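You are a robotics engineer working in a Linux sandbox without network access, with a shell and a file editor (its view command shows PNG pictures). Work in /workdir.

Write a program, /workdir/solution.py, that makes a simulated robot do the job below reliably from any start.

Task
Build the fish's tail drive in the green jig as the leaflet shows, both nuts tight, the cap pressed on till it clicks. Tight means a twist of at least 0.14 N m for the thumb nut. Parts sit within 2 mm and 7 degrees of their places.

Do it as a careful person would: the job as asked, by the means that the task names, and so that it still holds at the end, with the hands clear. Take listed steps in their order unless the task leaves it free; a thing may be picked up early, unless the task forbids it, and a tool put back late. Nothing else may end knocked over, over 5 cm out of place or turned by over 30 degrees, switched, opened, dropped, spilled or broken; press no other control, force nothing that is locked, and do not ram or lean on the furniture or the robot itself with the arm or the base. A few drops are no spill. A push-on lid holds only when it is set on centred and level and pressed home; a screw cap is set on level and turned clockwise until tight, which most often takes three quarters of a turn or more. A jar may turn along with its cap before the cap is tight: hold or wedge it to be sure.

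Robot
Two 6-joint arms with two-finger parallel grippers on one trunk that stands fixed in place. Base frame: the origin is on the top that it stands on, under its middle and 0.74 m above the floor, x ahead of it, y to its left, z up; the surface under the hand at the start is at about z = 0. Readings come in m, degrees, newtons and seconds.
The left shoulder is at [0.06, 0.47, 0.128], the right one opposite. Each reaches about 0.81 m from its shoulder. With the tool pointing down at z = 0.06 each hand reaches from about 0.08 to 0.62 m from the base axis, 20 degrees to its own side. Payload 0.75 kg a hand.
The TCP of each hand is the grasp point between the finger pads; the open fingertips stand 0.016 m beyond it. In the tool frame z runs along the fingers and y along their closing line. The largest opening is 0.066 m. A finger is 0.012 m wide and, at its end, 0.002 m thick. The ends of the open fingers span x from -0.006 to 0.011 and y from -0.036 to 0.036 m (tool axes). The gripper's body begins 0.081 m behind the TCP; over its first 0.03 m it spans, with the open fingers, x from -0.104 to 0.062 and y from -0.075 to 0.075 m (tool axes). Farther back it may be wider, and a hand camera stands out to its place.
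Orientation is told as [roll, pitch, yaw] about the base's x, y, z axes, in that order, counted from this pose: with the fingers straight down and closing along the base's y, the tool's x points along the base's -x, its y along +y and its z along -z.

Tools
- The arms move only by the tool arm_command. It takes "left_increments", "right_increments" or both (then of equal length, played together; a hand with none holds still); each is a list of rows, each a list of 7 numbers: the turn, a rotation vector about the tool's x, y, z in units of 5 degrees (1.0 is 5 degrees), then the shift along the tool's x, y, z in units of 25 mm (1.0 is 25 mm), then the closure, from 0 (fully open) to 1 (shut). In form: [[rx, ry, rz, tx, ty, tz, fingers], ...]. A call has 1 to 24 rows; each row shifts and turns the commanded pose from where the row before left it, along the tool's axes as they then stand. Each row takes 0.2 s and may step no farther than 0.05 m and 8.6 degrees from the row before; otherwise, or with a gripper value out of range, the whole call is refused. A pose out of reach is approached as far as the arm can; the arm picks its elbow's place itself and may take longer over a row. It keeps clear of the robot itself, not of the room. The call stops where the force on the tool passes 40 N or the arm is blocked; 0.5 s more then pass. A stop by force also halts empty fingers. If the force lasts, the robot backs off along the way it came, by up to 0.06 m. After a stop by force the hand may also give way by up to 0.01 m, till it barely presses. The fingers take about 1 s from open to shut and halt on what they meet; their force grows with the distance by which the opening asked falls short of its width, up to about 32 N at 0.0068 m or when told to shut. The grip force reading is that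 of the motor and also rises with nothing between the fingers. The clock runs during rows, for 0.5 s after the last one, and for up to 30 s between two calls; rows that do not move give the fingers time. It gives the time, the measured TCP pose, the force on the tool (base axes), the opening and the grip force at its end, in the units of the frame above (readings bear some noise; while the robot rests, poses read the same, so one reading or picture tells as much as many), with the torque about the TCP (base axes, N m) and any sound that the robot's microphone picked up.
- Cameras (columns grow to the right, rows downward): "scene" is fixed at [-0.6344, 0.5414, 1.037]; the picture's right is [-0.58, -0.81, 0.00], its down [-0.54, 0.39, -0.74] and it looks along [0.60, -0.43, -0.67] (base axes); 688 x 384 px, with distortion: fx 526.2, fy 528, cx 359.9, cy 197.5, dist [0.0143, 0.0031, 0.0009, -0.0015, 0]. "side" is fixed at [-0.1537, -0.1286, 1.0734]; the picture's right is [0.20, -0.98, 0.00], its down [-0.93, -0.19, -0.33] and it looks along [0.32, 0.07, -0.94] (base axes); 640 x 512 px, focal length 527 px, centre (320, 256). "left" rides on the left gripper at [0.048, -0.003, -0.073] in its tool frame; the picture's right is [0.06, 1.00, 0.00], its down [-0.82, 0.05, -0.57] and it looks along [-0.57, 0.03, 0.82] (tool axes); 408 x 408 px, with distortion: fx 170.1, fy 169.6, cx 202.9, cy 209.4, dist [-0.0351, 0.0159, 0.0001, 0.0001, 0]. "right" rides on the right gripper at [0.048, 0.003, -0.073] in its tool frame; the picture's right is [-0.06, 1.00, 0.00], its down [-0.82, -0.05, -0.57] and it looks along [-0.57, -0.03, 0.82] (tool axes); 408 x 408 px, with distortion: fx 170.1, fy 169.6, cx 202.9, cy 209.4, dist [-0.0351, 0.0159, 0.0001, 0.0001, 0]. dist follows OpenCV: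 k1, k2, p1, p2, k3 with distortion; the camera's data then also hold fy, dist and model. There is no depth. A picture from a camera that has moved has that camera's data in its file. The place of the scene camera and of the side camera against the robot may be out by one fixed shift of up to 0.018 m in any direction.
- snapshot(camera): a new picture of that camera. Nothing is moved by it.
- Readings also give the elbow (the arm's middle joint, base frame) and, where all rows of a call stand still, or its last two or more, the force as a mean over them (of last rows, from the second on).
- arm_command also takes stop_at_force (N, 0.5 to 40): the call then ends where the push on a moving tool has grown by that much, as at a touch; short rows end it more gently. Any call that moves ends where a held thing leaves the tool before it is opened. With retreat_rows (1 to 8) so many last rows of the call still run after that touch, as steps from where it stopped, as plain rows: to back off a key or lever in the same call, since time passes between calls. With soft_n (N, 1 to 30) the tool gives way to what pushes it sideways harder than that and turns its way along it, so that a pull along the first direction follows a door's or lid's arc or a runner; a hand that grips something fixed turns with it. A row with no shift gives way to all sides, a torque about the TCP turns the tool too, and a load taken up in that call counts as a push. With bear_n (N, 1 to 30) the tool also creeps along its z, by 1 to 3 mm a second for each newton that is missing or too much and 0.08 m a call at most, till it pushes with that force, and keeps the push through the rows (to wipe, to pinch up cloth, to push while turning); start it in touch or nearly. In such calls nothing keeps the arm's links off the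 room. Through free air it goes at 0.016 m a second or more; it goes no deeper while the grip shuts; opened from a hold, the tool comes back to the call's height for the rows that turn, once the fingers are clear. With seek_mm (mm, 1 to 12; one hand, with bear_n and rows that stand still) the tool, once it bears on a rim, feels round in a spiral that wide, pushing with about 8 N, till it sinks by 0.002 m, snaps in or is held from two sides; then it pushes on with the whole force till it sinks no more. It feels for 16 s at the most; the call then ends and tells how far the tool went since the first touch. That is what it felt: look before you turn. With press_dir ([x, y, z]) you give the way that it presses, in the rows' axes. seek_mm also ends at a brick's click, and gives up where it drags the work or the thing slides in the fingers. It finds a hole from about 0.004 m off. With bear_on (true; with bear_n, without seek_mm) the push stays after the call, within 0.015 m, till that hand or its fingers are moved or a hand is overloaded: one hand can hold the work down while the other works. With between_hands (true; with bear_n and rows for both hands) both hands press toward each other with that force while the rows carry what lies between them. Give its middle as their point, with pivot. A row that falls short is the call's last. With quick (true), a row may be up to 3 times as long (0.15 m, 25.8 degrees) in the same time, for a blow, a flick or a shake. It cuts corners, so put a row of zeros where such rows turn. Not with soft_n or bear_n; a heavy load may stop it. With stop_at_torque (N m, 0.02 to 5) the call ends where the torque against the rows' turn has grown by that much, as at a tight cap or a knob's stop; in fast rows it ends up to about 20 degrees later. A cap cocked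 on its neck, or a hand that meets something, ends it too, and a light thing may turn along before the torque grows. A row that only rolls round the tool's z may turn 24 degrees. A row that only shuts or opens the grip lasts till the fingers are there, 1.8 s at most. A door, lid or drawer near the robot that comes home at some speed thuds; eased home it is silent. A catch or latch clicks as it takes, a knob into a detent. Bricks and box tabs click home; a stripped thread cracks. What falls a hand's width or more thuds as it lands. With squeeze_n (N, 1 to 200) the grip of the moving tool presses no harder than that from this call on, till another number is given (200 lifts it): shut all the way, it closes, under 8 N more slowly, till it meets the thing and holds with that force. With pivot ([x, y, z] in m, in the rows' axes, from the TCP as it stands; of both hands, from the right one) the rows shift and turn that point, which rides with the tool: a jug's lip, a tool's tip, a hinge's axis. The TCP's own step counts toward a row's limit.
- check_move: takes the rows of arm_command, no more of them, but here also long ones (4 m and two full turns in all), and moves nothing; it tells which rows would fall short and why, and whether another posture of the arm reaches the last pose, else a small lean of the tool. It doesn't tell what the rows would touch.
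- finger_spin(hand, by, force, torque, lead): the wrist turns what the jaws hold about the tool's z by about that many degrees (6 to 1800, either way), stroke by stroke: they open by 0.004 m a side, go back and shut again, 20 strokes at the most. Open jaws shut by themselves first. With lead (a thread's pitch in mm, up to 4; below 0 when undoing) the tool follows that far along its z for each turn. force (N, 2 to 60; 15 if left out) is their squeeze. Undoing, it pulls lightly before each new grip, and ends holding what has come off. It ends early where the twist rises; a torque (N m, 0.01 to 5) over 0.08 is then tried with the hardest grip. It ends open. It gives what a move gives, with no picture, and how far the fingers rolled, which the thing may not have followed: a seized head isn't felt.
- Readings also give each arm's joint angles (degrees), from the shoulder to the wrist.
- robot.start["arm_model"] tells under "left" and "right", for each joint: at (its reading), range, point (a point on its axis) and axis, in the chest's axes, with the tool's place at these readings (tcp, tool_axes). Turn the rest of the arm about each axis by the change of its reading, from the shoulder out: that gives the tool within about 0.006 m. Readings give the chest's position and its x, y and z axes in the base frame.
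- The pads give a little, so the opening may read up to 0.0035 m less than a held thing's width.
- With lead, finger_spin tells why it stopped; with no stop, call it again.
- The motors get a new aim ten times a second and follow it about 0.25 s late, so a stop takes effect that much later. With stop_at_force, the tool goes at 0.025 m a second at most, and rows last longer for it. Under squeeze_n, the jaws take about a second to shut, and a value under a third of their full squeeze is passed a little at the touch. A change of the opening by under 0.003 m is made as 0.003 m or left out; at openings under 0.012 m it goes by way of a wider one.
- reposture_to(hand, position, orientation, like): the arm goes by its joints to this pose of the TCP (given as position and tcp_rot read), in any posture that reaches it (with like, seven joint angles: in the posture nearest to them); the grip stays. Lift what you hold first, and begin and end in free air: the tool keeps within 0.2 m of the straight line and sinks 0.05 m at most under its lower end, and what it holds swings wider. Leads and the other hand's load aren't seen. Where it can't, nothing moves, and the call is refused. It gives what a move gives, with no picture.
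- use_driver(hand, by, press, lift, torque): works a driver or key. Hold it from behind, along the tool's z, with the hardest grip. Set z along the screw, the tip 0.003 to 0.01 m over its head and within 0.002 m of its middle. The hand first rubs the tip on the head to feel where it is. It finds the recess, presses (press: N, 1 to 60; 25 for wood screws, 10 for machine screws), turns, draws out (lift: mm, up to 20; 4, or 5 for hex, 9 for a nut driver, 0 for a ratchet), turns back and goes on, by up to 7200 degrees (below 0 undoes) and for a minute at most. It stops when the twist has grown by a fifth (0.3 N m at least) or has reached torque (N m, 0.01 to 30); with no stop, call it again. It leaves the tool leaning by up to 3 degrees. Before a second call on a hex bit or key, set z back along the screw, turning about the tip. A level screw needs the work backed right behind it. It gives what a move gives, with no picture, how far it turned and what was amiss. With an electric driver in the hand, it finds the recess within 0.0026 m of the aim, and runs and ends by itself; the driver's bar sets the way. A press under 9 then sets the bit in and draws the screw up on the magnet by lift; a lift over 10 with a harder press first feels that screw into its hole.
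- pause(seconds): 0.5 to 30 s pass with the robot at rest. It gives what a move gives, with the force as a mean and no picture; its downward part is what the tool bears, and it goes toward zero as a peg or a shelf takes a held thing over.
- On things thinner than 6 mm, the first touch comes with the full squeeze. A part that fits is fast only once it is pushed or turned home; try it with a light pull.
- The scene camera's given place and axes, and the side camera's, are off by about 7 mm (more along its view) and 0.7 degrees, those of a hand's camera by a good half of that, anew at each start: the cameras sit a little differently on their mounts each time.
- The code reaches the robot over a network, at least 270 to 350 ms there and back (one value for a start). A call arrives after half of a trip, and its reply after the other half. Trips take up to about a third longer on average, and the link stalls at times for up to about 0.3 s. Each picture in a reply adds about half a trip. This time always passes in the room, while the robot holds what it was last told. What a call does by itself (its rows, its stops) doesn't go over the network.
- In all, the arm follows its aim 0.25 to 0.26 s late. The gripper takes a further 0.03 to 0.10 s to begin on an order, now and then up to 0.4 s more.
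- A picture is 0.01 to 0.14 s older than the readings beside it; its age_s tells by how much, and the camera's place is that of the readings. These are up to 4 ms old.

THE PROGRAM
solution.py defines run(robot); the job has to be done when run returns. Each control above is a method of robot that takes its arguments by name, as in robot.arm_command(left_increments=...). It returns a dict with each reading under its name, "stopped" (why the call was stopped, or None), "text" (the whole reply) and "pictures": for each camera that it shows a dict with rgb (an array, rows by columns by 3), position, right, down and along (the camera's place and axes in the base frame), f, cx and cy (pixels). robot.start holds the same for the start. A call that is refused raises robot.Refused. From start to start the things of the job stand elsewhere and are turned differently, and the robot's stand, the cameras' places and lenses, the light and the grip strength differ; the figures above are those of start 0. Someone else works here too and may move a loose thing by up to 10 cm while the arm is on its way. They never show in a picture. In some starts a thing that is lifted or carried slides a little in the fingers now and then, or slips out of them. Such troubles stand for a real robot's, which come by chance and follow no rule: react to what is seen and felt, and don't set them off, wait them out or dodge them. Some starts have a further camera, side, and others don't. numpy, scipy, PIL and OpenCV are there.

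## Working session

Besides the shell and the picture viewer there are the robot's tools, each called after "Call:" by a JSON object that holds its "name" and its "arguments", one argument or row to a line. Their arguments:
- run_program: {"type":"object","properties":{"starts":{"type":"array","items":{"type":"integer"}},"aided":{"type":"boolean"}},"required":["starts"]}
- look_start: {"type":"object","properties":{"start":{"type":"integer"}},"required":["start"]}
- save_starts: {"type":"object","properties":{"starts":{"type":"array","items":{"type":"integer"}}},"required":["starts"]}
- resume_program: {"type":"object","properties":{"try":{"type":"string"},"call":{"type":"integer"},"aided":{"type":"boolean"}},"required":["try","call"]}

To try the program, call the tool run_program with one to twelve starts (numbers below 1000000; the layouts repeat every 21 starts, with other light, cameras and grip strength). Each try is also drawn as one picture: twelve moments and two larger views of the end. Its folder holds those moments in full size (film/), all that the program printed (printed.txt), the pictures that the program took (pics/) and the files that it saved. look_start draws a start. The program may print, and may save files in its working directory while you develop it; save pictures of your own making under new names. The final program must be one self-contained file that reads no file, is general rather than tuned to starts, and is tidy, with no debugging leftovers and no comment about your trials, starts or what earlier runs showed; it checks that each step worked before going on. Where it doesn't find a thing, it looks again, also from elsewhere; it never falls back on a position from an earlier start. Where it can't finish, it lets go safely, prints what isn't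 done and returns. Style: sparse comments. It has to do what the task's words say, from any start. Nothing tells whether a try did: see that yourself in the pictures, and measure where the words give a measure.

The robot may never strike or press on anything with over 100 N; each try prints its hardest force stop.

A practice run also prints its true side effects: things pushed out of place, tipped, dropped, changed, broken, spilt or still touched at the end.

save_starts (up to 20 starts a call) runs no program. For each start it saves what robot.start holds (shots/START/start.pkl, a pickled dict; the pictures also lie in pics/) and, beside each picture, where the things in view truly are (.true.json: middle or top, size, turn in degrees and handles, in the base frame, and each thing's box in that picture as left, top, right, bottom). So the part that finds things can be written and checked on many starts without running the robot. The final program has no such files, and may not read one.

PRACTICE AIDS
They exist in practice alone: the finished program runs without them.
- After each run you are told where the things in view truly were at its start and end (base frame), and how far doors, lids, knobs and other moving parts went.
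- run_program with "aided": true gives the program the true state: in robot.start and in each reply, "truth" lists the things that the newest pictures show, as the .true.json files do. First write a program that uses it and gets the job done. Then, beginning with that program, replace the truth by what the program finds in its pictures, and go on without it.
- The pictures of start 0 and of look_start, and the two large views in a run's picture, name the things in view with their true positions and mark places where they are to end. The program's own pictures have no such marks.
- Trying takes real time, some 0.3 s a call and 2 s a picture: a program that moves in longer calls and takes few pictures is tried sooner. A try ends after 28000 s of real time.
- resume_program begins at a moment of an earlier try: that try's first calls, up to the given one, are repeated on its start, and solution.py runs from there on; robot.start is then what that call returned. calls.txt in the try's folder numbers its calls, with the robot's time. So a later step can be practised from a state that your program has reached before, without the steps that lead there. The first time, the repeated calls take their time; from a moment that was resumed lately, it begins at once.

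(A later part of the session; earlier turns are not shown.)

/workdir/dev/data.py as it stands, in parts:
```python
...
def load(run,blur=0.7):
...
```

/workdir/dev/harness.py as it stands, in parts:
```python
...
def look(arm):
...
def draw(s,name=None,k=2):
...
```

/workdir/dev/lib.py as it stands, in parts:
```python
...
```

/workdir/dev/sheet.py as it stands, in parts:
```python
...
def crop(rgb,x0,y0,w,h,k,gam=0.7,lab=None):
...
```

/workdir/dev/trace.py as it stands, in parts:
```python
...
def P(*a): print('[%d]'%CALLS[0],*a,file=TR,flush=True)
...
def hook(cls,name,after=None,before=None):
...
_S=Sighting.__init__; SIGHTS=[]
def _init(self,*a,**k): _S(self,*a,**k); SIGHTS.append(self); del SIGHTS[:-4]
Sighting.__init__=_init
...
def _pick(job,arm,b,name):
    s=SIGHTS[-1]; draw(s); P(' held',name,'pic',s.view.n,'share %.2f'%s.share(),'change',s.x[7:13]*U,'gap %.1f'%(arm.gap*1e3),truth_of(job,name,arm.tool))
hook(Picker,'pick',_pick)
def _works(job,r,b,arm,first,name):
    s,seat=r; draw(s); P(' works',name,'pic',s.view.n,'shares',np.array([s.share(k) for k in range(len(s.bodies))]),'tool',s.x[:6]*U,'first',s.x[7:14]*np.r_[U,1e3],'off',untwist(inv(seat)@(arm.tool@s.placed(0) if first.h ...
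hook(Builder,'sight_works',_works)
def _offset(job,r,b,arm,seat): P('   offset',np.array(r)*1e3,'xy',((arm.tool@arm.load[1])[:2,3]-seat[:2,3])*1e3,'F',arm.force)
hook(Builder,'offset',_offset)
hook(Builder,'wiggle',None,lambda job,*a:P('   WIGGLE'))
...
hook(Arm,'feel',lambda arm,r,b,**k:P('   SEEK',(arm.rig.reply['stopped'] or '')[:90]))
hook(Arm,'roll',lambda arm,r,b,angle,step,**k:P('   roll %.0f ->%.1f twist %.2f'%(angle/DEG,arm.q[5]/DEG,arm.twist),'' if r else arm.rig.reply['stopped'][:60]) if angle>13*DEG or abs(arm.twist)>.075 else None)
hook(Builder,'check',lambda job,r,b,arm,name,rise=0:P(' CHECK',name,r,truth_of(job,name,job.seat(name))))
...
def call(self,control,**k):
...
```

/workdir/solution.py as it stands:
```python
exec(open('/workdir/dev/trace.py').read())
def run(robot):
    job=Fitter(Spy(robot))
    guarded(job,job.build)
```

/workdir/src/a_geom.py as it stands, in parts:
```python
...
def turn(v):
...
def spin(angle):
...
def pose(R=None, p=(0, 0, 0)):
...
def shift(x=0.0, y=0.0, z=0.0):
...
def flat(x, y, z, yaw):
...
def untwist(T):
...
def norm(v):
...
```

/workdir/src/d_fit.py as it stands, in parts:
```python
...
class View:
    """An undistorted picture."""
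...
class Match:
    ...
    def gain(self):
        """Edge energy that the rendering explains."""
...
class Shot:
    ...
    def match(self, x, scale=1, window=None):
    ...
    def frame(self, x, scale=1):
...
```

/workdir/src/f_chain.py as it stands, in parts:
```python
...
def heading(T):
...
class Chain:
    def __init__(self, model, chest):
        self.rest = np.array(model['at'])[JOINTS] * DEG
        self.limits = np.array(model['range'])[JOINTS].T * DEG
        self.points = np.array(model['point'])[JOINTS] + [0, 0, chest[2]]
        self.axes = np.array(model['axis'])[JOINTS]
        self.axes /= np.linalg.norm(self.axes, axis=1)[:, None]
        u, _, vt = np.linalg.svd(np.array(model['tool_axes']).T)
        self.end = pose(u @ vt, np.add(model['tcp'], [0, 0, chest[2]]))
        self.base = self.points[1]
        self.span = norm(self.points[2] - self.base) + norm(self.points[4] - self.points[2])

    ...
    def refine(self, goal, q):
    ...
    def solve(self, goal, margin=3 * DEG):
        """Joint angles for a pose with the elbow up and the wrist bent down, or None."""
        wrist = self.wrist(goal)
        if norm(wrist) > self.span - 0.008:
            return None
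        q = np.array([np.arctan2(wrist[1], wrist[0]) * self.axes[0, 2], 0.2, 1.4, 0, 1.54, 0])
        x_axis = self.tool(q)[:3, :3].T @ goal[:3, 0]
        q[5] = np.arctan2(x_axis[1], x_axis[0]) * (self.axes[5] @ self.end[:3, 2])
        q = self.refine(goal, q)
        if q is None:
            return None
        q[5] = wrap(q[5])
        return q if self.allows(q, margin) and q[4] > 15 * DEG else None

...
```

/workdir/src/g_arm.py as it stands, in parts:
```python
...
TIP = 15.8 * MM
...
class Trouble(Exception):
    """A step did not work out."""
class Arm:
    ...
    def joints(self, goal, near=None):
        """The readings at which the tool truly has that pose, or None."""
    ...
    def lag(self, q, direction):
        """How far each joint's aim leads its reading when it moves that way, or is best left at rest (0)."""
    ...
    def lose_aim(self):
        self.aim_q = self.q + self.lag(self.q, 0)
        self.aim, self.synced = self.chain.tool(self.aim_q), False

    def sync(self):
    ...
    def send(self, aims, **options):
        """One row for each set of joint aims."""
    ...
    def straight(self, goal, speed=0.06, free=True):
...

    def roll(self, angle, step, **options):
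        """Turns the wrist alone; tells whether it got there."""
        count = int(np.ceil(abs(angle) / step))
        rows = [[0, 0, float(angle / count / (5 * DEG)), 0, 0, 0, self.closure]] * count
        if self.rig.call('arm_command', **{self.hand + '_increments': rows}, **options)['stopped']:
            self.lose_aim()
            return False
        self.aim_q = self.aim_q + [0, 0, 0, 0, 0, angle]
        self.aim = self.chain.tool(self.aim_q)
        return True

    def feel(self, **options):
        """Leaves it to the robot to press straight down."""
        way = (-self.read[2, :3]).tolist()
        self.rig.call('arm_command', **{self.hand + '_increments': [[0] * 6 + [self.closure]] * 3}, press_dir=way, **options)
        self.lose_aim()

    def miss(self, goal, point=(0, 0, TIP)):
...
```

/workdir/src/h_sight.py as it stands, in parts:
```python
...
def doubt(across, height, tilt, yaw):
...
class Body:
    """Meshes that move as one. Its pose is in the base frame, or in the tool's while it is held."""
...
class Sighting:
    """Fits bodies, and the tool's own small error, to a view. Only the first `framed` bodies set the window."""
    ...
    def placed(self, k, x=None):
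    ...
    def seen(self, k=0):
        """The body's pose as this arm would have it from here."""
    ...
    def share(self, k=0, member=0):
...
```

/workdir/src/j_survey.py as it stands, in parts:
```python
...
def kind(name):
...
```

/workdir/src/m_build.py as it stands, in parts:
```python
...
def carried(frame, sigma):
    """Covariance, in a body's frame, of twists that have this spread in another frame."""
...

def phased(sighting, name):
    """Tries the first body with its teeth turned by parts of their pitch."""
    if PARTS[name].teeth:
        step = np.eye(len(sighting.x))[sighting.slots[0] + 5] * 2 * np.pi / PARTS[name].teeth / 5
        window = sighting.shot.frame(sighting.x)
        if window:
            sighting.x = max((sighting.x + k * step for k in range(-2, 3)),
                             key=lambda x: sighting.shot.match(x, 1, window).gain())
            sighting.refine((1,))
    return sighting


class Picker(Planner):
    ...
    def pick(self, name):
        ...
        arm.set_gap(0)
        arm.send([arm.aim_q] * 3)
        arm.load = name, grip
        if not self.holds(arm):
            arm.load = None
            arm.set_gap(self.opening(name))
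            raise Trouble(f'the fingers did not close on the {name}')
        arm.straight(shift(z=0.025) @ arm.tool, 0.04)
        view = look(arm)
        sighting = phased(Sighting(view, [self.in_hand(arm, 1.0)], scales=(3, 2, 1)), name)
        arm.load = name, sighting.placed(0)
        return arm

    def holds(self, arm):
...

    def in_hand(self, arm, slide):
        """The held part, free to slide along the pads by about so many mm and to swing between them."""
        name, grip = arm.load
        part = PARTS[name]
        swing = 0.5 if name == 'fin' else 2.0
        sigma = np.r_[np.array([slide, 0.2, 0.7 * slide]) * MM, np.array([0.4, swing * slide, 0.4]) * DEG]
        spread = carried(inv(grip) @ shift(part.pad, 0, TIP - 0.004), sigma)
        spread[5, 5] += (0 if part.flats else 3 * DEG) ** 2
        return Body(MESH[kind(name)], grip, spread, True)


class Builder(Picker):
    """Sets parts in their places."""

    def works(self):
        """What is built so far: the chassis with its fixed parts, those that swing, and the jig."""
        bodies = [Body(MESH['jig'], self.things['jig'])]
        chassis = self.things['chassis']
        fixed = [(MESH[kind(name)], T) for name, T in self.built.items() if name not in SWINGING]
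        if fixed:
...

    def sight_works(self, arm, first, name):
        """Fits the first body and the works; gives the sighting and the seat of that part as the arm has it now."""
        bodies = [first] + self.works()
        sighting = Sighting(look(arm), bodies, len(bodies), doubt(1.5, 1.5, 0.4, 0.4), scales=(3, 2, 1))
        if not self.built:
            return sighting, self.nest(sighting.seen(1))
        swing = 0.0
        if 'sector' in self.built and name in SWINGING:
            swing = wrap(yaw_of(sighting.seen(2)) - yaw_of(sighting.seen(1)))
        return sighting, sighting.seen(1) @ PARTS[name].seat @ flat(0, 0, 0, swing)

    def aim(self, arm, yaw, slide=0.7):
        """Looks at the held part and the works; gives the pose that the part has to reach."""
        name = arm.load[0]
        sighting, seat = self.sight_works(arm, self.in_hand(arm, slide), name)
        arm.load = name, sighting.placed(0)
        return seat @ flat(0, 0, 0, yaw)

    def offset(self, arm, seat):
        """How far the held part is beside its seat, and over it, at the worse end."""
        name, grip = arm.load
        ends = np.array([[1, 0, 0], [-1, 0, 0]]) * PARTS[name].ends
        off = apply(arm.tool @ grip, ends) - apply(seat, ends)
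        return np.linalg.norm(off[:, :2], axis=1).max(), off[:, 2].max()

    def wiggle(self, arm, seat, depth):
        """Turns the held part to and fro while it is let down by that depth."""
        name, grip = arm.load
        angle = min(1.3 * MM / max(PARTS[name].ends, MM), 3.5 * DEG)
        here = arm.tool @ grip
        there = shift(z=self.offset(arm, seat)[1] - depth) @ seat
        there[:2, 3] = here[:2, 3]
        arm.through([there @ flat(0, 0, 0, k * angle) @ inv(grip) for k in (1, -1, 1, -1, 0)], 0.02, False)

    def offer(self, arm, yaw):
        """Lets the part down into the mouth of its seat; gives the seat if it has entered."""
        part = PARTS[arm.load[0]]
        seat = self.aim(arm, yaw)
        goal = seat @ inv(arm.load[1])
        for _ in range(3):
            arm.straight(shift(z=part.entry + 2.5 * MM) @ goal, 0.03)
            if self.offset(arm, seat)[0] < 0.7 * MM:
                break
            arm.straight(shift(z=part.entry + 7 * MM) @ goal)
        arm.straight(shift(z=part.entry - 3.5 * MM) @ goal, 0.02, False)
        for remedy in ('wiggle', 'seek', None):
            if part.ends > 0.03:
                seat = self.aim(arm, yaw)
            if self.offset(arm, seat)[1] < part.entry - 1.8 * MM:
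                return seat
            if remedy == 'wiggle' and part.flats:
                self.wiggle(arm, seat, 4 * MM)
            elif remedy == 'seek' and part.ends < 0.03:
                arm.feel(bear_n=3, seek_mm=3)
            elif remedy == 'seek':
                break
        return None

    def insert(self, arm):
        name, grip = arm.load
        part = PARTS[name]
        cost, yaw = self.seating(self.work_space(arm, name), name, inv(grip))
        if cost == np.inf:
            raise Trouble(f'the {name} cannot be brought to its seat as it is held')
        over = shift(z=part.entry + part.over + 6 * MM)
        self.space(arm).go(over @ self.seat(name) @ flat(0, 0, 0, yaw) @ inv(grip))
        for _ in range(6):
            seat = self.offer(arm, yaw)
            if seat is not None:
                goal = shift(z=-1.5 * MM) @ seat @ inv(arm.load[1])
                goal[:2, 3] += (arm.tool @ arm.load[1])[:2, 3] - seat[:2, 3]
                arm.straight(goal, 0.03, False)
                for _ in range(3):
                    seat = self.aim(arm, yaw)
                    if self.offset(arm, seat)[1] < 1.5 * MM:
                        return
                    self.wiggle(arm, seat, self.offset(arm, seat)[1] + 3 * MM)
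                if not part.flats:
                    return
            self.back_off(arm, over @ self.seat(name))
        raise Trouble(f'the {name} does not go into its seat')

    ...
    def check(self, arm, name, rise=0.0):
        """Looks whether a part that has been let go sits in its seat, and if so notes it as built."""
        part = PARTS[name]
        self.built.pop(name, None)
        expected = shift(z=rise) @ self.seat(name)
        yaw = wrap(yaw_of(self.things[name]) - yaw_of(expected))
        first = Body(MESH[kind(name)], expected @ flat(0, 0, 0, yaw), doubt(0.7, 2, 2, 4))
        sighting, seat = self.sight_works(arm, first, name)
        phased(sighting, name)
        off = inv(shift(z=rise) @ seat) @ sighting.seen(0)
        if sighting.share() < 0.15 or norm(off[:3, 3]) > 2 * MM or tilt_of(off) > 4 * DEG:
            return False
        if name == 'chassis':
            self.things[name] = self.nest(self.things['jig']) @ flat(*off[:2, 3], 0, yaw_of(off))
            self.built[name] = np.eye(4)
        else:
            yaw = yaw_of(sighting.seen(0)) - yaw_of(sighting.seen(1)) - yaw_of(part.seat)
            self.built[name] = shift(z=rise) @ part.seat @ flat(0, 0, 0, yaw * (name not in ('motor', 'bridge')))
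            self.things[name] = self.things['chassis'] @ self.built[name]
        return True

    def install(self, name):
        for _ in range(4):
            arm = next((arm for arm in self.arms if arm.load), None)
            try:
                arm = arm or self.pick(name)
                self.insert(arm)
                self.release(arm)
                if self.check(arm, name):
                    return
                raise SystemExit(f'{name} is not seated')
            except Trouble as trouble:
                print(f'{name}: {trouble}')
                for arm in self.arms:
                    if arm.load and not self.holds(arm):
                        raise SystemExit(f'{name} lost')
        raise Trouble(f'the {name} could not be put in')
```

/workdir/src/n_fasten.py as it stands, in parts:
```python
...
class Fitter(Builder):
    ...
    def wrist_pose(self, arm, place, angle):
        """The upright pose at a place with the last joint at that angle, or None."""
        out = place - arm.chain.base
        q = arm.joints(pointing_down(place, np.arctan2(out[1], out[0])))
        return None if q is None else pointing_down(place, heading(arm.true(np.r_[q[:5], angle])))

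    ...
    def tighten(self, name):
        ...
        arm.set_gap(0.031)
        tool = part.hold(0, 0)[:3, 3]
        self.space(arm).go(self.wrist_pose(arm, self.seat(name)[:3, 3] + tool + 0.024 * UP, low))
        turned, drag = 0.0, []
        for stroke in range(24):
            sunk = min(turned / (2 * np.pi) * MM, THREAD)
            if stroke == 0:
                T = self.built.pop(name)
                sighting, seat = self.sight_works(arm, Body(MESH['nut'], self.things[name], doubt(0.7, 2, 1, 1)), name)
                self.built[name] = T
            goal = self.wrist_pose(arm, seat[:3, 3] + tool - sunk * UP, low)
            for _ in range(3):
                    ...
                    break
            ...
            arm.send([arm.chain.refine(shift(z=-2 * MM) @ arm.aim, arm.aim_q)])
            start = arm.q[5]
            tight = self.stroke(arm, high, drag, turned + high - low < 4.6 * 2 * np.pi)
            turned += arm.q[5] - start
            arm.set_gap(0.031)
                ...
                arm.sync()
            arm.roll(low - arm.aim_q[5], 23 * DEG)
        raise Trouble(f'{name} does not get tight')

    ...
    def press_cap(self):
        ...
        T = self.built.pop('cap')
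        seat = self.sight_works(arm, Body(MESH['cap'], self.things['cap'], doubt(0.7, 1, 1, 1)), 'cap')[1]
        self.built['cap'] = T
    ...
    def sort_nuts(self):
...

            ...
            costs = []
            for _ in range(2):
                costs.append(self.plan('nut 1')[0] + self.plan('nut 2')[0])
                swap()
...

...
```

```bash
cd /workdir; cut -c1-260 runs/050_start126/trace.txt | head -90
```

```text
[52] STATE stock call 52 t=146
[52] missing []
[52] ==== install chassis t=146 cpu 43
[52] plan chassis cost 0.7 left yaw 0 lean 0
[59]  loose chassis pic 22 share 0.79 moved [  0.46   1.31   0.13   0.     0.   179.95] [262.35 366.05   0.13] yaw 28.4 tilt 0.0 TRUTH [263. 366.] yaw 28.0 tilt 0.0 z [ 0. 47.]
[59] plan chassis cost 0.5 left yaw 0 lean 0
[65]  loose chassis pic 23 share 0.81 moved [ 0.25  0.28 -0.05  0.    0.   -0.03] [262.43 366.42   0.08] yaw 28.4 tilt 0.0 TRUTH [263. 366.] yaw 28.0 tilt 0.0 z [ 0. 47.]
[68]  loose chassis pic 24 share 0.66 moved [-0.07 -0.46 -0.03  0.    0.   -0.08] [262.59 365.98   0.05] yaw 28.3 tilt 0.0 TRUTH [263. 366.] yaw 28.0 tilt 0.0 z [ 0. 47.]
[72]  held chassis pic 25 share 0.67 change [-0.69  0.11 -0.07 -0.05  0.02 -0.38] gap 51.3 TRUTH [263. 366.] yaw 28.0 tilt 0.0 z [24. 71.]
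[77]  works chassis pic 26 shares [0.57 0.85] tool [-0.05  0.59 -0.12  0.79 -0.19  0.04] first [ 0.1  -0.05  0.01  0.55  0.23  0.03 -0.18] off [ 1.64  2.78 11.52 -0.06  0.04  0.26]
[78]    offset [1.41 5.57] xy [0.93 0.57] F [-0.2  3.6 -3.7]
[80]    offset [0.73 7.59] xy [-0.07  0.6 ] F [ 0.4 -5.1 -2.5]
[82]    offset [ 0.47 10.08] xy [0.03 0.28] F [-0.9  7.  -2.5]
[84]  works chassis pic 27 shares [0.58 0.76] tool [ 0.92  0.2  -0.26  0.54 -0.05 -0.04] first [ 0.01  0.05  0.06  0.25  0.01  0.03 -0.23] off [-1.07 -0.34  2.32  0.44  0.3  -0.03]
[84]    offset [1.14 2.71] xy [-0.37  1.07] F [-0.2  4.8 -5.1]
[86]  works chassis pic 28 shares [0.53 0.76] tool [ 0.56 -0.04 -0.07  0.34  0.08 -0.09] first [-0.01 -0.05  0.   -0.03 -0.09  0.01 -0.18] off [ 0.31 -0.33  1.11  0.4  -0.16  0.14]
[86]    offset [0.61 1.31] xy [-0.34 -0.31] F [ 0.6 -1.6 -1.3]
[89]  works chassis pic 29 shares [0.72 0.82] tool [ 0.61  0.36  0.38  0.53  0.08 -0.03] first [ 0.22 -0.35  0.   -0.85  0.1  -0.06  0.17] off [ 0.22 -0.35  0.   -0.85  0.1   0.  ]
[89]  CHECK chassis True TRUTH [165. -50.] yaw -90.0 tilt 0.0 z [10. 57.]
[89] STATE chassis call 89 t=256
[89] ==== install crown t=256 cpu 53
[89] plan crown cost 0.5 left yaw 315 lean 0
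[95]  loose crown pic 30 share 0.82 moved [ 0.37 -0.79  0.05  0.    0.    2.07] [142.41 117.62   0.05] yaw 2.1 tilt 0.0 TRUTH [142. 118.] yaw 126.0 tilt 0.0 z [ 0. 16.]
[98]  loose crown pic 31 share 0.70 moved [-0.19 -0.22 -0.06  0.    0.    0.12] [142.24 117.39  -0.01] yaw 2.2 tilt 0.0 TRUTH [142. 118.] yaw 126.0 tilt 0.0 z [ 0. 16.]
[102]  held crown pic 32 share 0.67 change [-0.47  0.51 -0.05 -0.05 -0.08  0.36] gap 7.8 TRUTH [141. 118.] yaw 127.0 tilt 0.0 z [24. 40.]
[107]  works crown pic 33 shares [0.71 0.72 0.78] tool [ 0.53  0.37  0.27  0.4   0.04 -0.08] first [ 0.08 -0.02  0.04 -0.56 -0.45  0.24 -0.22] off [-0.6   0.86 18.21 -0.58 -0.84 60.43]
[108]    offset [ 0.29 13.54] xy [-0.27 -0.11] F [-0.8  4.3 -1. ]
[109]    offset [ 1.82 11.38] xy [ 0.19 -1.81] F [ 1.  -4.3  2.7]
[109]    offset [ 1.82 11.38] xy [ 0.19 -1.81] F [ 1.  -4.3  2.7]
[110]    !!  stopped in row 3 (left hand): it sank and bears again, or is held from two sides; the commanded pose is now the measured one
[110]    SEEK stopped in row 3 (left hand): it sank and bears again, or is held from two sides; the comm
[110]    offset [1.23 3.28] xy [ 0.17 -1.21] F [ 0.8 -2.5  1. ]
[112]  works crown pic 34 shares [0.71 0.66 0.76] tool [ 0.43  0.2   0.1   0.26  0.13 -0.14] first [-0.54  0.62  0.21  2.72  2.39  5.8  -0.85] off [-0.22 -0.13  3.45  1.2   3.49 65.86]
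[112]    offset [0.26 3.45] xy [-0.15  0.22] F [ 0.5 -2.9  8.9]
[112]    offset [0.26 3.45] xy [-0.15  0.22] F [ 0.5 -2.9  8.9]
[112]    WIGGLE
[112]    offset [0.26 3.45] xy [-0.15  0.22] F [ 0.5 -2.9  8.9]
[114]  works crown pic 35 shares [0.7  0.68 0.75] tool [ 0.6   0.42  0.14  0.26  0.13 -0.12] first [-0.07  0.2   0.19  0.84  0.5   0.81 -0.8 ] off [-0.08  0.28  0.36  0.52  0.5  60.82]
[114]    offset [0.29 0.36] xy [0.28 0.08] F [  2.6 -10.2   7.4]
[118]  works crown pic 36 shares [0.85 0.74 0.76] tool [ 0.87  0.05 -0.1   0.26  0.02 -0.03] first [ 0.12  0.15  0.86 -0.95 -0.76 -0.48 -0.31] off [-0.21 -0.08  0.84 -0.33 -1.19 60.35]
[118]  CHECK crown True TRUTH [165. -38.] yaw 94.0 tilt 0.0 z [14. 30.]
[118] STATE crown call 118 t=320
[118] ==== install motor t=320 cpu 59
[118] plan motor cost 0.7 left yaw 0 lean 0
[124]  loose motor pic 37 share 0.90 moved [-0.91  2.63  0.1   0.    0.   -3.07] [198.98 101.06   0.1 ] yaw 155.9 tilt 0.0 TRUTH [198. 101.] yaw 156.0 tilt 0.0 z [ 0. 15.]
[127]  loose motor pic 38 share 0.81 moved [-0.32  0.34 -0.01  0.    0.    0.14] [199.13 100.62   0.09] yaw 156.1 tilt 0.0 TRUTH [198. 101.] yaw 156.0 tilt 0.0 z [ 0. 15.]
[131]  held motor pic 39 share 0.74 change [-0.11  0.01  0.   -0.47  1.06  0.45] gap 18.6 TRUTH [198. 102.] yaw 156.0 tilt 0.0 z [24. 39.]
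[136]  works motor pic 40 shares [0.51 0.73 0.68] tool [ 0.52 -0.53  0.16 -0.07  0.06 -0.09] first [-0.15  0.04  0.12  0.05 -0.42 -0.15 -0.54] off [-1.58 -0.17 13.48  0.26 -0.7   0.12]
[137]    offset [ 0.53 11.43] xy [ 0.12 -0.51] F [ 0.6  0.8 -2. ]
[138]    offset [0.08 7.3 ] xy [-0.08  0.01] F [-0.7  3.8  0.8]
[138]    WIGGLE
[138]    offset [0.08 7.3 ] xy [-0.08  0.01] F [-0.7  3.8  0.8]
[139]    offset [0.55 7.36] xy [ 0.03 -0.55] F [-0.7  3.   0.7]
[140]    !!  stopped in row 3 (left hand): it sank and bears again, or is held from two sides; the commanded pose is now the measured one
[140]    SEEK stopped in row 3 (left hand): it sank and bears again, or is held from two sides; the comm
[140]    offset [2.25 3.31] xy [ 0.05 -2.24] F [ 0.6 -1.1  1.7]
[142]  works motor pic 41 shares [0.23 0.68 0.62] tool [ 0.2  -0.07  0.21  0.01  0.04 -0.13] first [ 1.44  0.17  0.84 -0.04 -2.03  0.4  -0.92] off [ 2.93  0.68  2.94 -0.2  -2.13  0.48]
[142]    offset [3.04 3.48] xy [ 0.7  -2.94] F [-1.7  9.3  4. ]
[142]    offset [3.04 3.48] xy [ 0.7  -2.94] F [-1.7  9.3  4. ]
[142]    WIGGLE
[142]    offset [3.04 3.48] xy [ 0.7  -2.94] F [-1.7  9.3  4. ]
[144]  works motor pic 42 shares [0.23 0.74 0.65] tool [ 0.1   0.01  0.23  0.14  0.16 -0.18] first [ 0.06  0.14  0.24  0.03 -1.63  0.37 -0.05] off [ 2.88  0.59  2.82 -0.08 -2.02  0.49]
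[144]    offset [2.97 3.34] xy [ 0.59 -2.89] F [-3.1 13.2  2.5]
[144]    offset [2.97 3.34] xy [ 0.59 -2.89] F [-3.1 13.2  2.5]
[144]    WIGGLE
[144]    offset [2.97 3.34] xy [ 0.59 -2.89] F [-3.1 13.2  2.5]
[146]  works motor pic 43 shares [0.19 0.67 0.67] tool [ 0.28 -0.05  0.05  0.03  0.16 -0.09] first [ 0.34  0.03  0.28  0.13 -1.12  0.3  -0.48] off [ 3.39  0.16  2.75  0.31 -1.47  0.28]
[146]    offset [3.4  3.12] xy [ 0.15 -3.4 ] F [-0.7  4.6  6.8]
[146]    offset [3.4  3.12] xy [ 0.15 -3.4 ] F [-0.7  4.6  6.8]
[146]    WIGGLE
[146]    offset [3.4  3.12] xy [ 0.15 -3.4 ] F [-0.7  4.6  6.8]
[147]    BACK OFF
[150]  works motor pic 44 shares [0.19 0.68 0.68] tool [ 0.33 -0.46  0.25 -0.    0.27 -0.09] first [ 0.07  0.1   0.16  0.15 -0.72  0.32 -0.22] off [ 3.2  -0.29  8.43  0.23 -0.88  0.02]
[151]    offset [ 1.19 10.66] xy [-0.38 -1.12] F [ 0.3 -3.9  0.1]
[153]    offset [1.73 9.78] xy [0.02 1.73] F [-1.2  4.1 -3. ]
[155]    offset [ 0.06 11.62] xy [-0.01 -0.06] F [-0.4  0.6 -1.6]
[156]    offset [0.16 5.05] xy [-0.07 -0.14] F [-0.2  0.4 -1.6]
[158]  works motor pic 45 shares [0.33 0.67 0.66] tool [ 0.04 -0.26  0.13 -0.02  0.14 -0.14] first [ 0.14  0.1   0.17  0.37 -0.4   0.59 -0.52] off [ 2.03  0.54  2.75  0.45 -0.81  0.63]
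[158]    offset [2.16 2.95] xy [ 0.53 -2.04] F [ 0.3 -5.1  4.8]
[158]    offset [2.16 2.95] xy [ 0.53 -2.04] F [ 0.3 -5.1  4.8]
[158]    WIGGLE
[158]    offset [2.16 2.95] xy [ 0.53 -2.04] F [ 0.3 -5.1  4.8]
[160]  works motor pic 46 shares [0.42 0.66 0.69] tool [ 0.07 -0.14  0.04 -0.02  0.13 -0.14] first [ 0.09  0.02  0.21  0.24 -0.62  0.29 -0.73] off [ 2.41 -0.34  2.82  0.08 -0.94  0.09]
[160]    offset [2.45 3.06] xy [-0.34 -2.42] F [-1.9  8.7  2.3]
[160]    offset [2.45 3.06] xy [-0.34 -2.42] F [-1.9  8.7  2.3]
[160]    WIGGLE
[160]    offset [2.45 3.06] xy [-0.34 -2.42] F [-1.9  8.7  2.3]
[162]  works motor pic 47 shares [0.38 0.64 0.68] tool [-0.06 -0.17  0.2   0.07  0.15 -0.13] first [-0.28  0.05  0.05  0.24  0.11  0.18 -0.64] off [ 2.72 -0.37  2.88  0.09 -0.23 -0.01]
[162]    offset [2.75 2.93] xy [-0.37 -2.73] F [0.2 2.8 4. ]
[162]    offset [2.75 2.93] xy [-0.37 -2.73] F [0.2 2.8 4. ]
```

```bash
cd /workdir; ls -l --time-style=full-iso runs/050_start12*/{ov_022.jpg,log.pkl,trace.txt} | awk '{print $7,$9}'; cat > dev/ov.py <<'E'
import sys,glob,cv2,numpy as np,pickle
# ov.py run x0 y0 w h k n... : raw crop (top) and overlay (bottom)
run=sorted(glob.glob('/workdir/runs/%s*'%sys.argv[1]))[0]; x0,y0,w,h=map(int,sys.argv[2:6]); k=float(sys.argv[6]); ns=list(map(int,sys.argv[7:]))
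exec(open('/workdir/dev/lib.py').read())
L=pickle.load(open(run+'/log.pkl','rb'))['log']; top=[];bot=[]
for n in ns:
    a=crop(View(L[n]['pic']).rgb.clip(0,255),x0,y0,w,h,k,0.6,n); top.append(a)
    o=cv2.imread(run+'/ov_%03d.jpg'%n)
    bot.append(np.zeros_like(a) if o is None else cv2.resize(o[2*y0:2*(y0+h),2*x0:2*(x0+w)],a.shape[1::-1],interpolation=cv2.INTER_CUBIC))
cv2.imwrite('/workdir/v/a.jpg',np.vstack([np.hstack(top),np.hstack(bot)]))
E
python dev/ov.py 050_start126 150 110 110 140 2.6 40 41 44 46; grep -A12 "install motor" runs/050_start129/trace.txt | cut -c1-230; tail -32 runs/050_start129/trace.txt | cut -c1-230
```

```text
01:20:06.598678494 runs/050_start126/log.pkl
01:03:33.176368423 runs/050_start126/ov_022.jpg
01:20:06.562678493 runs/050_start126/trace.txt
01:09:59.874652904 runs/050_start129/log.pkl
01:03:38.242636807 runs/050_start129/ov_022.jpg
01:09:59.834652902 runs/050_start129/trace.txt
[122] ==== install motor t=334 cpu 65
[122] plan motor cost 0.4 left yaw 0 lean 0
[128]  loose motor pic 40 share 0.59 moved [-0.87  1.48  0.01  0.    0.   -3.96] [ 74.18 202.4    0.01] yaw -109.0 tilt 0.0 TRUTH [ 71. 202.] yaw -109.0 tilt 0.0 z [ 0. 15.]
[131]  loose motor pic 41 share 0.38 moved [-0.03 -0.18 -0.28  0.    0.    0.17] [ 74.02 202.49  -0.28] yaw -108.8 tilt 0.0 TRUTH [ 71. 202.] yaw -109.0 tilt 0.0 z [ 0. 15.]
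[135]  held motor pic 42 share 0.58 change [-0.99  0.01 -0.22 -0.23  0.93  0.38] gap 18.5 TRUTH [ 71. 203.] yaw -108.0 tilt 0.0 z [24. 40.]
[139]  works motor pic 43 shares [0.61 0.65 0.63] tool [-0.36 -0.2   0.14 -0.09  0.05 -0.02] first [ 0.04  0.05  0.08  0.1   0.28 -0.35 -0.32] off [-0.2  -0.43 14.1   0.07  0.33 -0.02]
[140]    offset [0.99 9.93] xy [-0.66 -0.68] F [ 0.9 -3.9 -1. ]
[142]    offset [ 0.69 11.15] xy [ 0.69 -0.01] F [ 0.3 -4.1 -0.9]
[143]    offset [0.76 4.81] xy [ 0.48 -0.59] F [ 0.4 -1.5 -0.6]
[145]  works motor pic 44 shares [0.63 0.62 0.64] tool [ 0.15 -0.23 -0.05  0.16  0.12 -0.06] first [-0.13  0.02  0.11  0.16  0.34  0.21 -0.88] off [-0.21 -0.11 -0.04  0.04  0.21  0.21]
[145]    offset [0.27 0.01] xy [-0.11  0.21] F [-1.9  6.9 -0.3]
[148]  works motor pic 45 shares [0.59 0.77 0.7 ] tool [-0.38 -0.25  0.04 -0.02  0.08 -0.05] first [-0.09  0.2   0.04  1.19  0.27 -0.31 -0.1 ] off [-0.22  0.17  0.03  1.25  0.24 -0.07]
[148]  CHECK motor True TRUTH [165.  42.] yaw -90.0 tilt 0.0 z [14. 29.]
[248] plan nut 1 cost 0.6 right yaw 105 lean -8
[248] plan nut 2 cost 0.4 right yaw 60 lean 0
[248] ==== install nut 1 t=619 cpu 96
[248] plan nut 1 cost 0.7 right yaw 60 lean -8
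[252]  loose nut 1 pic 69 share 0.80 moved [-0.21  2.02 -0.15  0.    0.   -0.27] [268.24 -55.47  -0.15] yaw -0.3 tilt 0.0 TRUTH [266. -57.] yaw -135.0 tilt 0.0 z [ 0. 16.]
[255]  loose nut 1 pic 70 share 0.57 moved [ 0.18 -0.08  0.15  0.    0.   -2.42] [268.42 -55.55   0.  ] yaw -2.7 tilt 0.0 TRUTH [266. -57.] yaw -135.0 tilt 0.0 z [ 0. 16.]
[259]  held nut 1 pic 71 share 0.66 change [ 0.64  0.96  0.32  0.33 -0.31  0.05] gap 19.6 TRUTH [264. -58.] yaw -135.0 tilt 0.0 z [24. 40.]
[263]  works nut 1 pic 72 shares [0.55 0.73 0.   0.76] tool [ 0.89  1.55  0.25  1.51 -0.68 -0.21] first [ 0.01 -0.07 -0.03  0.14 -0.01  2.31  0.09] off [  1.37  -1.05  11.2    1.47  -1.56 106.99]
[264]    offset [ 0.94 10.03] xy [-0.07  0.94] F [0.6 4.8 0.4]
[266]    offset [0.61 9.31] xy [-0.06 -0.61] F [-1.8 -7.3 -3.3]
[267]    offset [0.51 3.44] xy [0.1 0.5] F [-1.2 -3.2 -2.2]
[269]  works nut 1 pic 73 shares [0.54 0.75 0.   0.82] tool [ 0.85  1.33  0.35  1.6  -0.61 -0.11] first [-0.18 -0.34 -0.2   0.87 -0.47 -0.76  0.1 ] off [ -0.58  -0.08  -0.26   1.23   0.04 103.82]
[269]    offset [ 0.59 -0.25] xy [-0.1   0.58] F [-1.4 -6.  -3. ]
[272]  works nut 1 pic 74 shares [0.73 0.8  0.   0.8 ] tool [ 0.77  1.2   0.48  0.94 -0.45 -0.17] first [-0.24  0.5  -0.91  0.07 -2.11  0.91  0.65] off [ -0.03  -0.17  -0.89   2.04  -1.63 104.81]
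[272]  CHECK nut 1 True TRUTH [166.  71.] yaw -112.0 tilt 0.0 z [51. 67.]
[272] STATE nut1 call 272 t=671
[272] ==== tighten nut 1 t=671 cpu 102
[278]  works nut 1 pic 75 shares [0.84 0.84 0.66 0.7 ] tool [-0.76  0.13  1.57 -0.46 -0.02 -0.2 ] first [-0.1   0.17 -0.51  0.67 -0.26 -0.13  0.4 ] off [ -0.07  -0.24  -0.46   0.69   0.34 104.87]
[283]    roll 300 ->-175.0 twist 0.07 
[285] END Traceback (most recent call last):
  File "<string>", line 57, in guarded
  File "/workdir/src/n_fasten.py", line 145, in build
    self.tighten(name)
    ~~~~~~~~~~~~^^^^^^
  File "<string>", line 16, in g
  File "/workdir/src/n_fasten.py", line 54, in tighten
    arm.through([shift(z=0.004) @ goal, goal], 0.04)
    ~~~~~~~~~~~^^^^^^^^^^^^^^^^^^^^^^^^^^^^^^^^^^^^^
  File "/workdir/src/g_arm.py", line 134, in through
    raise Trouble(f'out of the {self.hand} arm\'s reach')
<run_path>.Trouble: out of the left arm's reach
```

View /workdir/v/a.jpg

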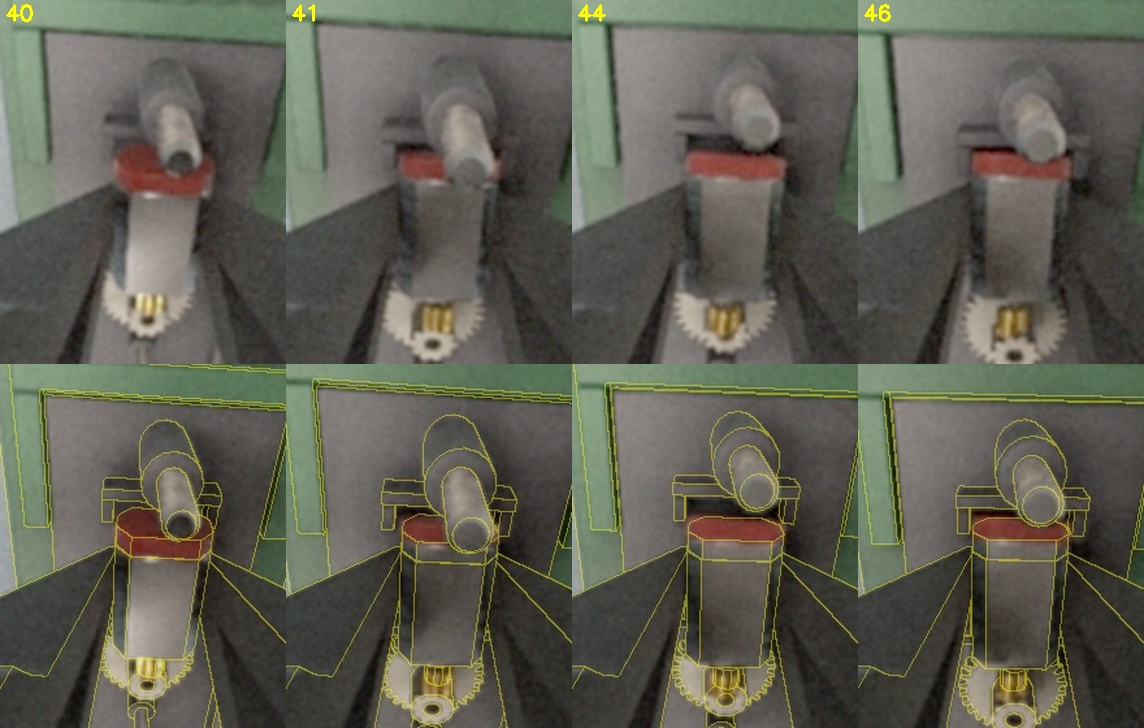

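```bash
cd /workdir; python - <<'E'
s=open('/workdir/src/f_chain.py').read()
s=s.replace('''        self.base = self.points[1]
''','''        self.base, self.clockwise = self.points[1], np.sign(self.axes[5] @ self.end[:3, 2])
''')
s=s.replace("* (self.axes[5] @ self.end[:3, 2])","* self.clockwise")
open('/workdir/src/f_chain.py','w').write(s)

s=open('/workdir/src/g_arm.py').read()
s=s.replace("self.aim_q = self.aim_q + [0, 0, 0, 0, 0, angle]","self.aim_q = self.aim_q + [0, 0, 0, 0, 0, self.chain.clockwise * angle]")
s=s.replace('''    def roll(self, angle, step, **options):
        """Turns the wrist alone; tells whether it got there."""''','''    def dither(self, goals):
        """Goes to each of some nearby poses in turn."""
        aims, last = [], self.q
        for goal in goals:
            q = self.joints(goal, last)
            if q is None:
                raise Trouble(f'out of the {self.hand} arm\\'s reach')
            aims += [q + self.lag(q, np.clip((q - last) / (0.1 * DEG), -1, 1))] * 2
            last = q
        self.send(aims + [last + self.lag(last, 0)])

    @property
    def rolled(self):
        return self.chain.clockwise * self.aim_q[5]

    def roll(self, angle, step, **options):
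        """Turns the wrist alone, clockwise; tells whether it got there."""''')
s=s.replace('''        self.rig.call('arm_command', **{self.hand + '_increments': [[0] * 6 + [self.closure]] * 3}, press_dir=way, **options)
        self.lose_aim()
''','''        self.rig.call('arm_command', **{self.hand + '_increments': [[0] * 6 + [self.closure]] * 3}, press_dir=way, **options)
        self.lose_aim()
''')
s=s.replace('''        self.aim_q = self.q + self.lag(self.q, 0)
        self.aim, self.synced = self.chain.tool(self.aim_q), False
''','''        measured = 'now the measured one' in (self.rig.reply.get('stopped') or '')
        self.aim_q = self.q + self.lag(self.q, 0) * (not measured)
        self.aim, self.synced = self.chain.tool(self.aim_q), False
''')
open('/workdir/src/g_arm.py','w').write(s)

s=open('/workdir/src/n_fasten.py').read()
s=s.replace("np.r_[q[:5], angle]","np.r_[q[:5], arm.chain.clockwise * angle]")
s=s.replace("start = arm.q[5]","start = arm.rolled").replace("turned += arm.q[5] - start","turned += arm.rolled - start").replace("arm.aim_q[5]","arm.rolled")
s=s.replace("self.sight_works(arm, Body(MESH['nut']","self.sight_works(look(arm), Body(MESH['nut']").replace("self.sight_works(arm, Body(MESH['cap']","self.sight_works(look(arm), Body(MESH['cap']")
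open('/workdir/src/n_fasten.py','w').write(s)

s=open('/workdir/src/m_build.py').read()
s=s.replace('''        view = look(arm)
        sighting = phased(Sighting(view, [self.in_hand(arm, 1.0)], scales=(3, 2, 1)), name)
        arm.load = name, sighting.placed(0)
        return arm
''','''        sighting = phased(Sighting(look(arm), [in_hand(name, grip, 1.0)], scales=(3, 2, 1)), name)
        slid = self.slid(sighting)
        arm.load = name, sighting.placed(0) if slid is None else slid
        return arm

    def slid(self, sighting):
        """The held part's pose if it has clearly slid or swung out of the one that was fitted, or else None."""
        view, name, grip = sighting.view, sighting.view.arm.load[0], sighting.placed(0)
        backdrop = [Body(body.members, sighting.seen(k)) for k, body in enumerate(sighting.bodies) if k]
        pivot, tool = shift(PARTS[name].pad, 0, TIP - 0.004), doubt(0.1, 0.1, 0.05, 0.05)
        trials = [Sighting(view, [in_hand(name, grip, 0.3)] + backdrop, 1, tool, scales=(1,))]
        for x, z, pitch in ((0, 0, 0), (0, 0, 12), (0, 0, -12), (0, 0, 24), (0, 0, -24), (4, 0, 0), (-4, 0, 0), (0, 4, 0)):
            guess = pivot @ pose(turn([0, pitch * DEG, 0]), (x * MM, 0, z * MM)) @ inv(pivot) @ grip
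            trials.append(Sighting(view, [in_hand(name, guess, 3.0)] + backdrop, 1, tool, scales=(3, 2)))
        window = trials[0].shot.frame(trials[0].x, 3)
        if window is None:
            return None
        best = max(trials[1:], key=lambda trial: trial.shot.match(trial.x, 1, window).gain())
        best.refine((1,))
        phased(best, name)
        change = untwist(inv(pivot) @ best.placed(0) @ inv(grip) @ pivot)
        far = norm(change[:3]) > 1.5 * MM or abs(change[4]) > 3 * DEG
        return best.placed(0) if far and 1 - best.share() < 0.8 * (1 - trials[0].share()) else None
''')
a=s.index("    def in_hand(self"); b=s.index("class Builder")
s=s[:a].rstrip()+'\n\n\n'+s[b:]
s=s.replace('''def phased(''','''def in_hand(name, grip, slide):
    """A held part, free to slide along the pads by about so many mm and to swing between them."""
    part, swing = PARTS[name], 0.5 if name == 'fin' else 2.0
    sigma = np.r_[np.array([slide, 0.2, 0.7 * slide]) * MM, np.array([0.4, swing * slide, 0.4]) * DEG]
    spread = carried(inv(grip) @ shift(part.pad, 0, TIP - 0.004), sigma)
    spread[5, 5] += (0 if part.flats else 3 * DEG) ** 2
    return Body(MESH[kind(name)], grip, spread, True)


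def phased(''')
s=s.replace('''    def sight_works(self, arm, first, name):''','''    def sight_works(self, view, first, name):''').replace("sighting = Sighting(look(arm), bodies, len(bodies), doubt(1.5","sighting = Sighting(view, bodies, len(bodies), doubt(1.5")
s=s.replace("self.sight_works(arm, first, name)","self.sight_works(look(arm), first, name)")
a=s.index("    def aim(self"); b=s.index("    def offset(")
s=s[:a]+'''    def aim(self, arm, yaw):
        """Looks at the held part and the works; gives the pose that the part has to reach."""
        (name, grip), view = arm.load, look(arm)
        sighting, seat = self.sight_works(view, in_hand(name, grip, 0.7), name)
        slid = self.slid(sighting)
        if slid is not None:
            sighting, seat = self.sight_works(view, in_hand(name, slid, 0.7), name)
        arm.load = name, sighting.placed(0)
        return seat @ flat(0, 0, 0, yaw)

'''+s[b:]
a=s.index("    def wiggle(self"); b=s.index("    def insert(")
s=s[:a]+'''    def wiggle(self, arm, seat, depth):
        """Turns and shifts the held part to and fro while it is let down by that depth."""
        name, grip = arm.load
        angle = min(1.2 * MM / max(PARTS[name].ends, MM), 3.5 * DEG)
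        there = shift(z=self.offset(arm, seat)[1] - depth) @ seat
        there[:2, 3] = (arm.tool @ grip)[:2, 3]
        figure = [(0, 0, 1), (0, 0, -1), (1, 0, 0), (-1, 0, 0), (0, 1, 0), (0, -1, 0), (1, 0, 1), (-1, 0, -1), (0, 0, 0)]
        arm.dither([there @ flat(1.2 * MM * x, 1.2 * MM * y, 0, angle * yaw) @ inv(grip) for x, y, yaw in figure])

    def offer(self, arm, yaw, nudge):
        """Lets the part down into the mouth of its seat; gives the seat if it has entered."""
        part = PARTS[arm.load[0]]
        seat = self.aim(arm, yaw)
        target = shift(*spin(heading(arm.tool)) @ nudge) @ seat
        goal = target @ inv(arm.load[1])
        for _ in range(3):
            arm.straight(shift(z=part.entry + 2.5 * MM) @ goal, 0.03)
            if self.offset(arm, target)[0] < 0.7 * MM:
                break
            arm.straight(shift(z=part.entry + 7 * MM) @ goal)
        arm.straight(shift(z=part.entry - 3.5 * MM) @ goal, 0.02, False)
        for remedy in ['wiggle'] * part.flats + ['seek'] * (part.ends == 0) + [None]:
            if part.ends:
                seat = self.aim(arm, yaw)
            if self.offset(arm, seat)[1] < part.entry - 1.8 * MM:
                return seat
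            if remedy == 'wiggle':
                self.wiggle(arm, seat, 3.5 * MM)
            elif remedy == 'seek':
                arm.feel(bear_n=3, seek_mm=3)
        return None

'''+s[b:]
s=s.replace('''        for _ in range(6):
            seat = self.offer(arm, yaw)
''','''        for x, y in ((0, 0), (1, 0), (-1, 0), (0, 0), (0, 1), (0, -1)):
            seat = self.offer(arm, yaw, np.array([x, y, 0]) * MM)
''')
s=s.replace("        for _ in range(4):\n            arm = next(","        for _ in range(2):\n            arm = next(")
open('/workdir/src/m_build.py','w').write(s)

s=open('/workdir/dev/trace.py').read()
s=s.replace("def _works(job,r,b,arm,first,name):\n    s,seat=r;","def _works(job,r,b,view,first,name):\n    arm=view.arm; s,seat=r;")
s=s.replace("s=SIGHTS[-1]; draw(s); P(' held'","s=HELD[0]; draw(s); P(' held'")
s=s.replace("hook(Picker,'pick',_pick)","""hook(Picker,'pick',_pick)
HELD=[None]
def _slid(job,r,b,s):
    HELD[0]=s; best=[t for t in SIGHTS[-8:] if t.shot.last is not None and t.shot.last.scale==1]
    if best: P('   %s'%('SLID' if r is not None else 'wide'),'%.2f -> %.2f'%(SIGHTS[-9].share(),best[-1].share()),untwist(shift(-PAD,0,.004-TIP)@best[-1].placed(0)@inv(s.placed(0))@shift(PAD,0,TIP-.004))*U)
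hook(Picker,'slid',_slid)""").replace("del SIGHTS[:-4]","del SIGHTS[:-12]")
s=s.replace("arm.q[5]/DEG,arm.twist)","arm.q[5]*arm.chain.clockwise/DEG,arm.twist)")
open('/workdir/dev/trace.py','w').write(s)
E
python -c "
import os; os.chdir('/tmp'); exec(open('/workdir/solution.py').read())"
```

```text
(no output)
```

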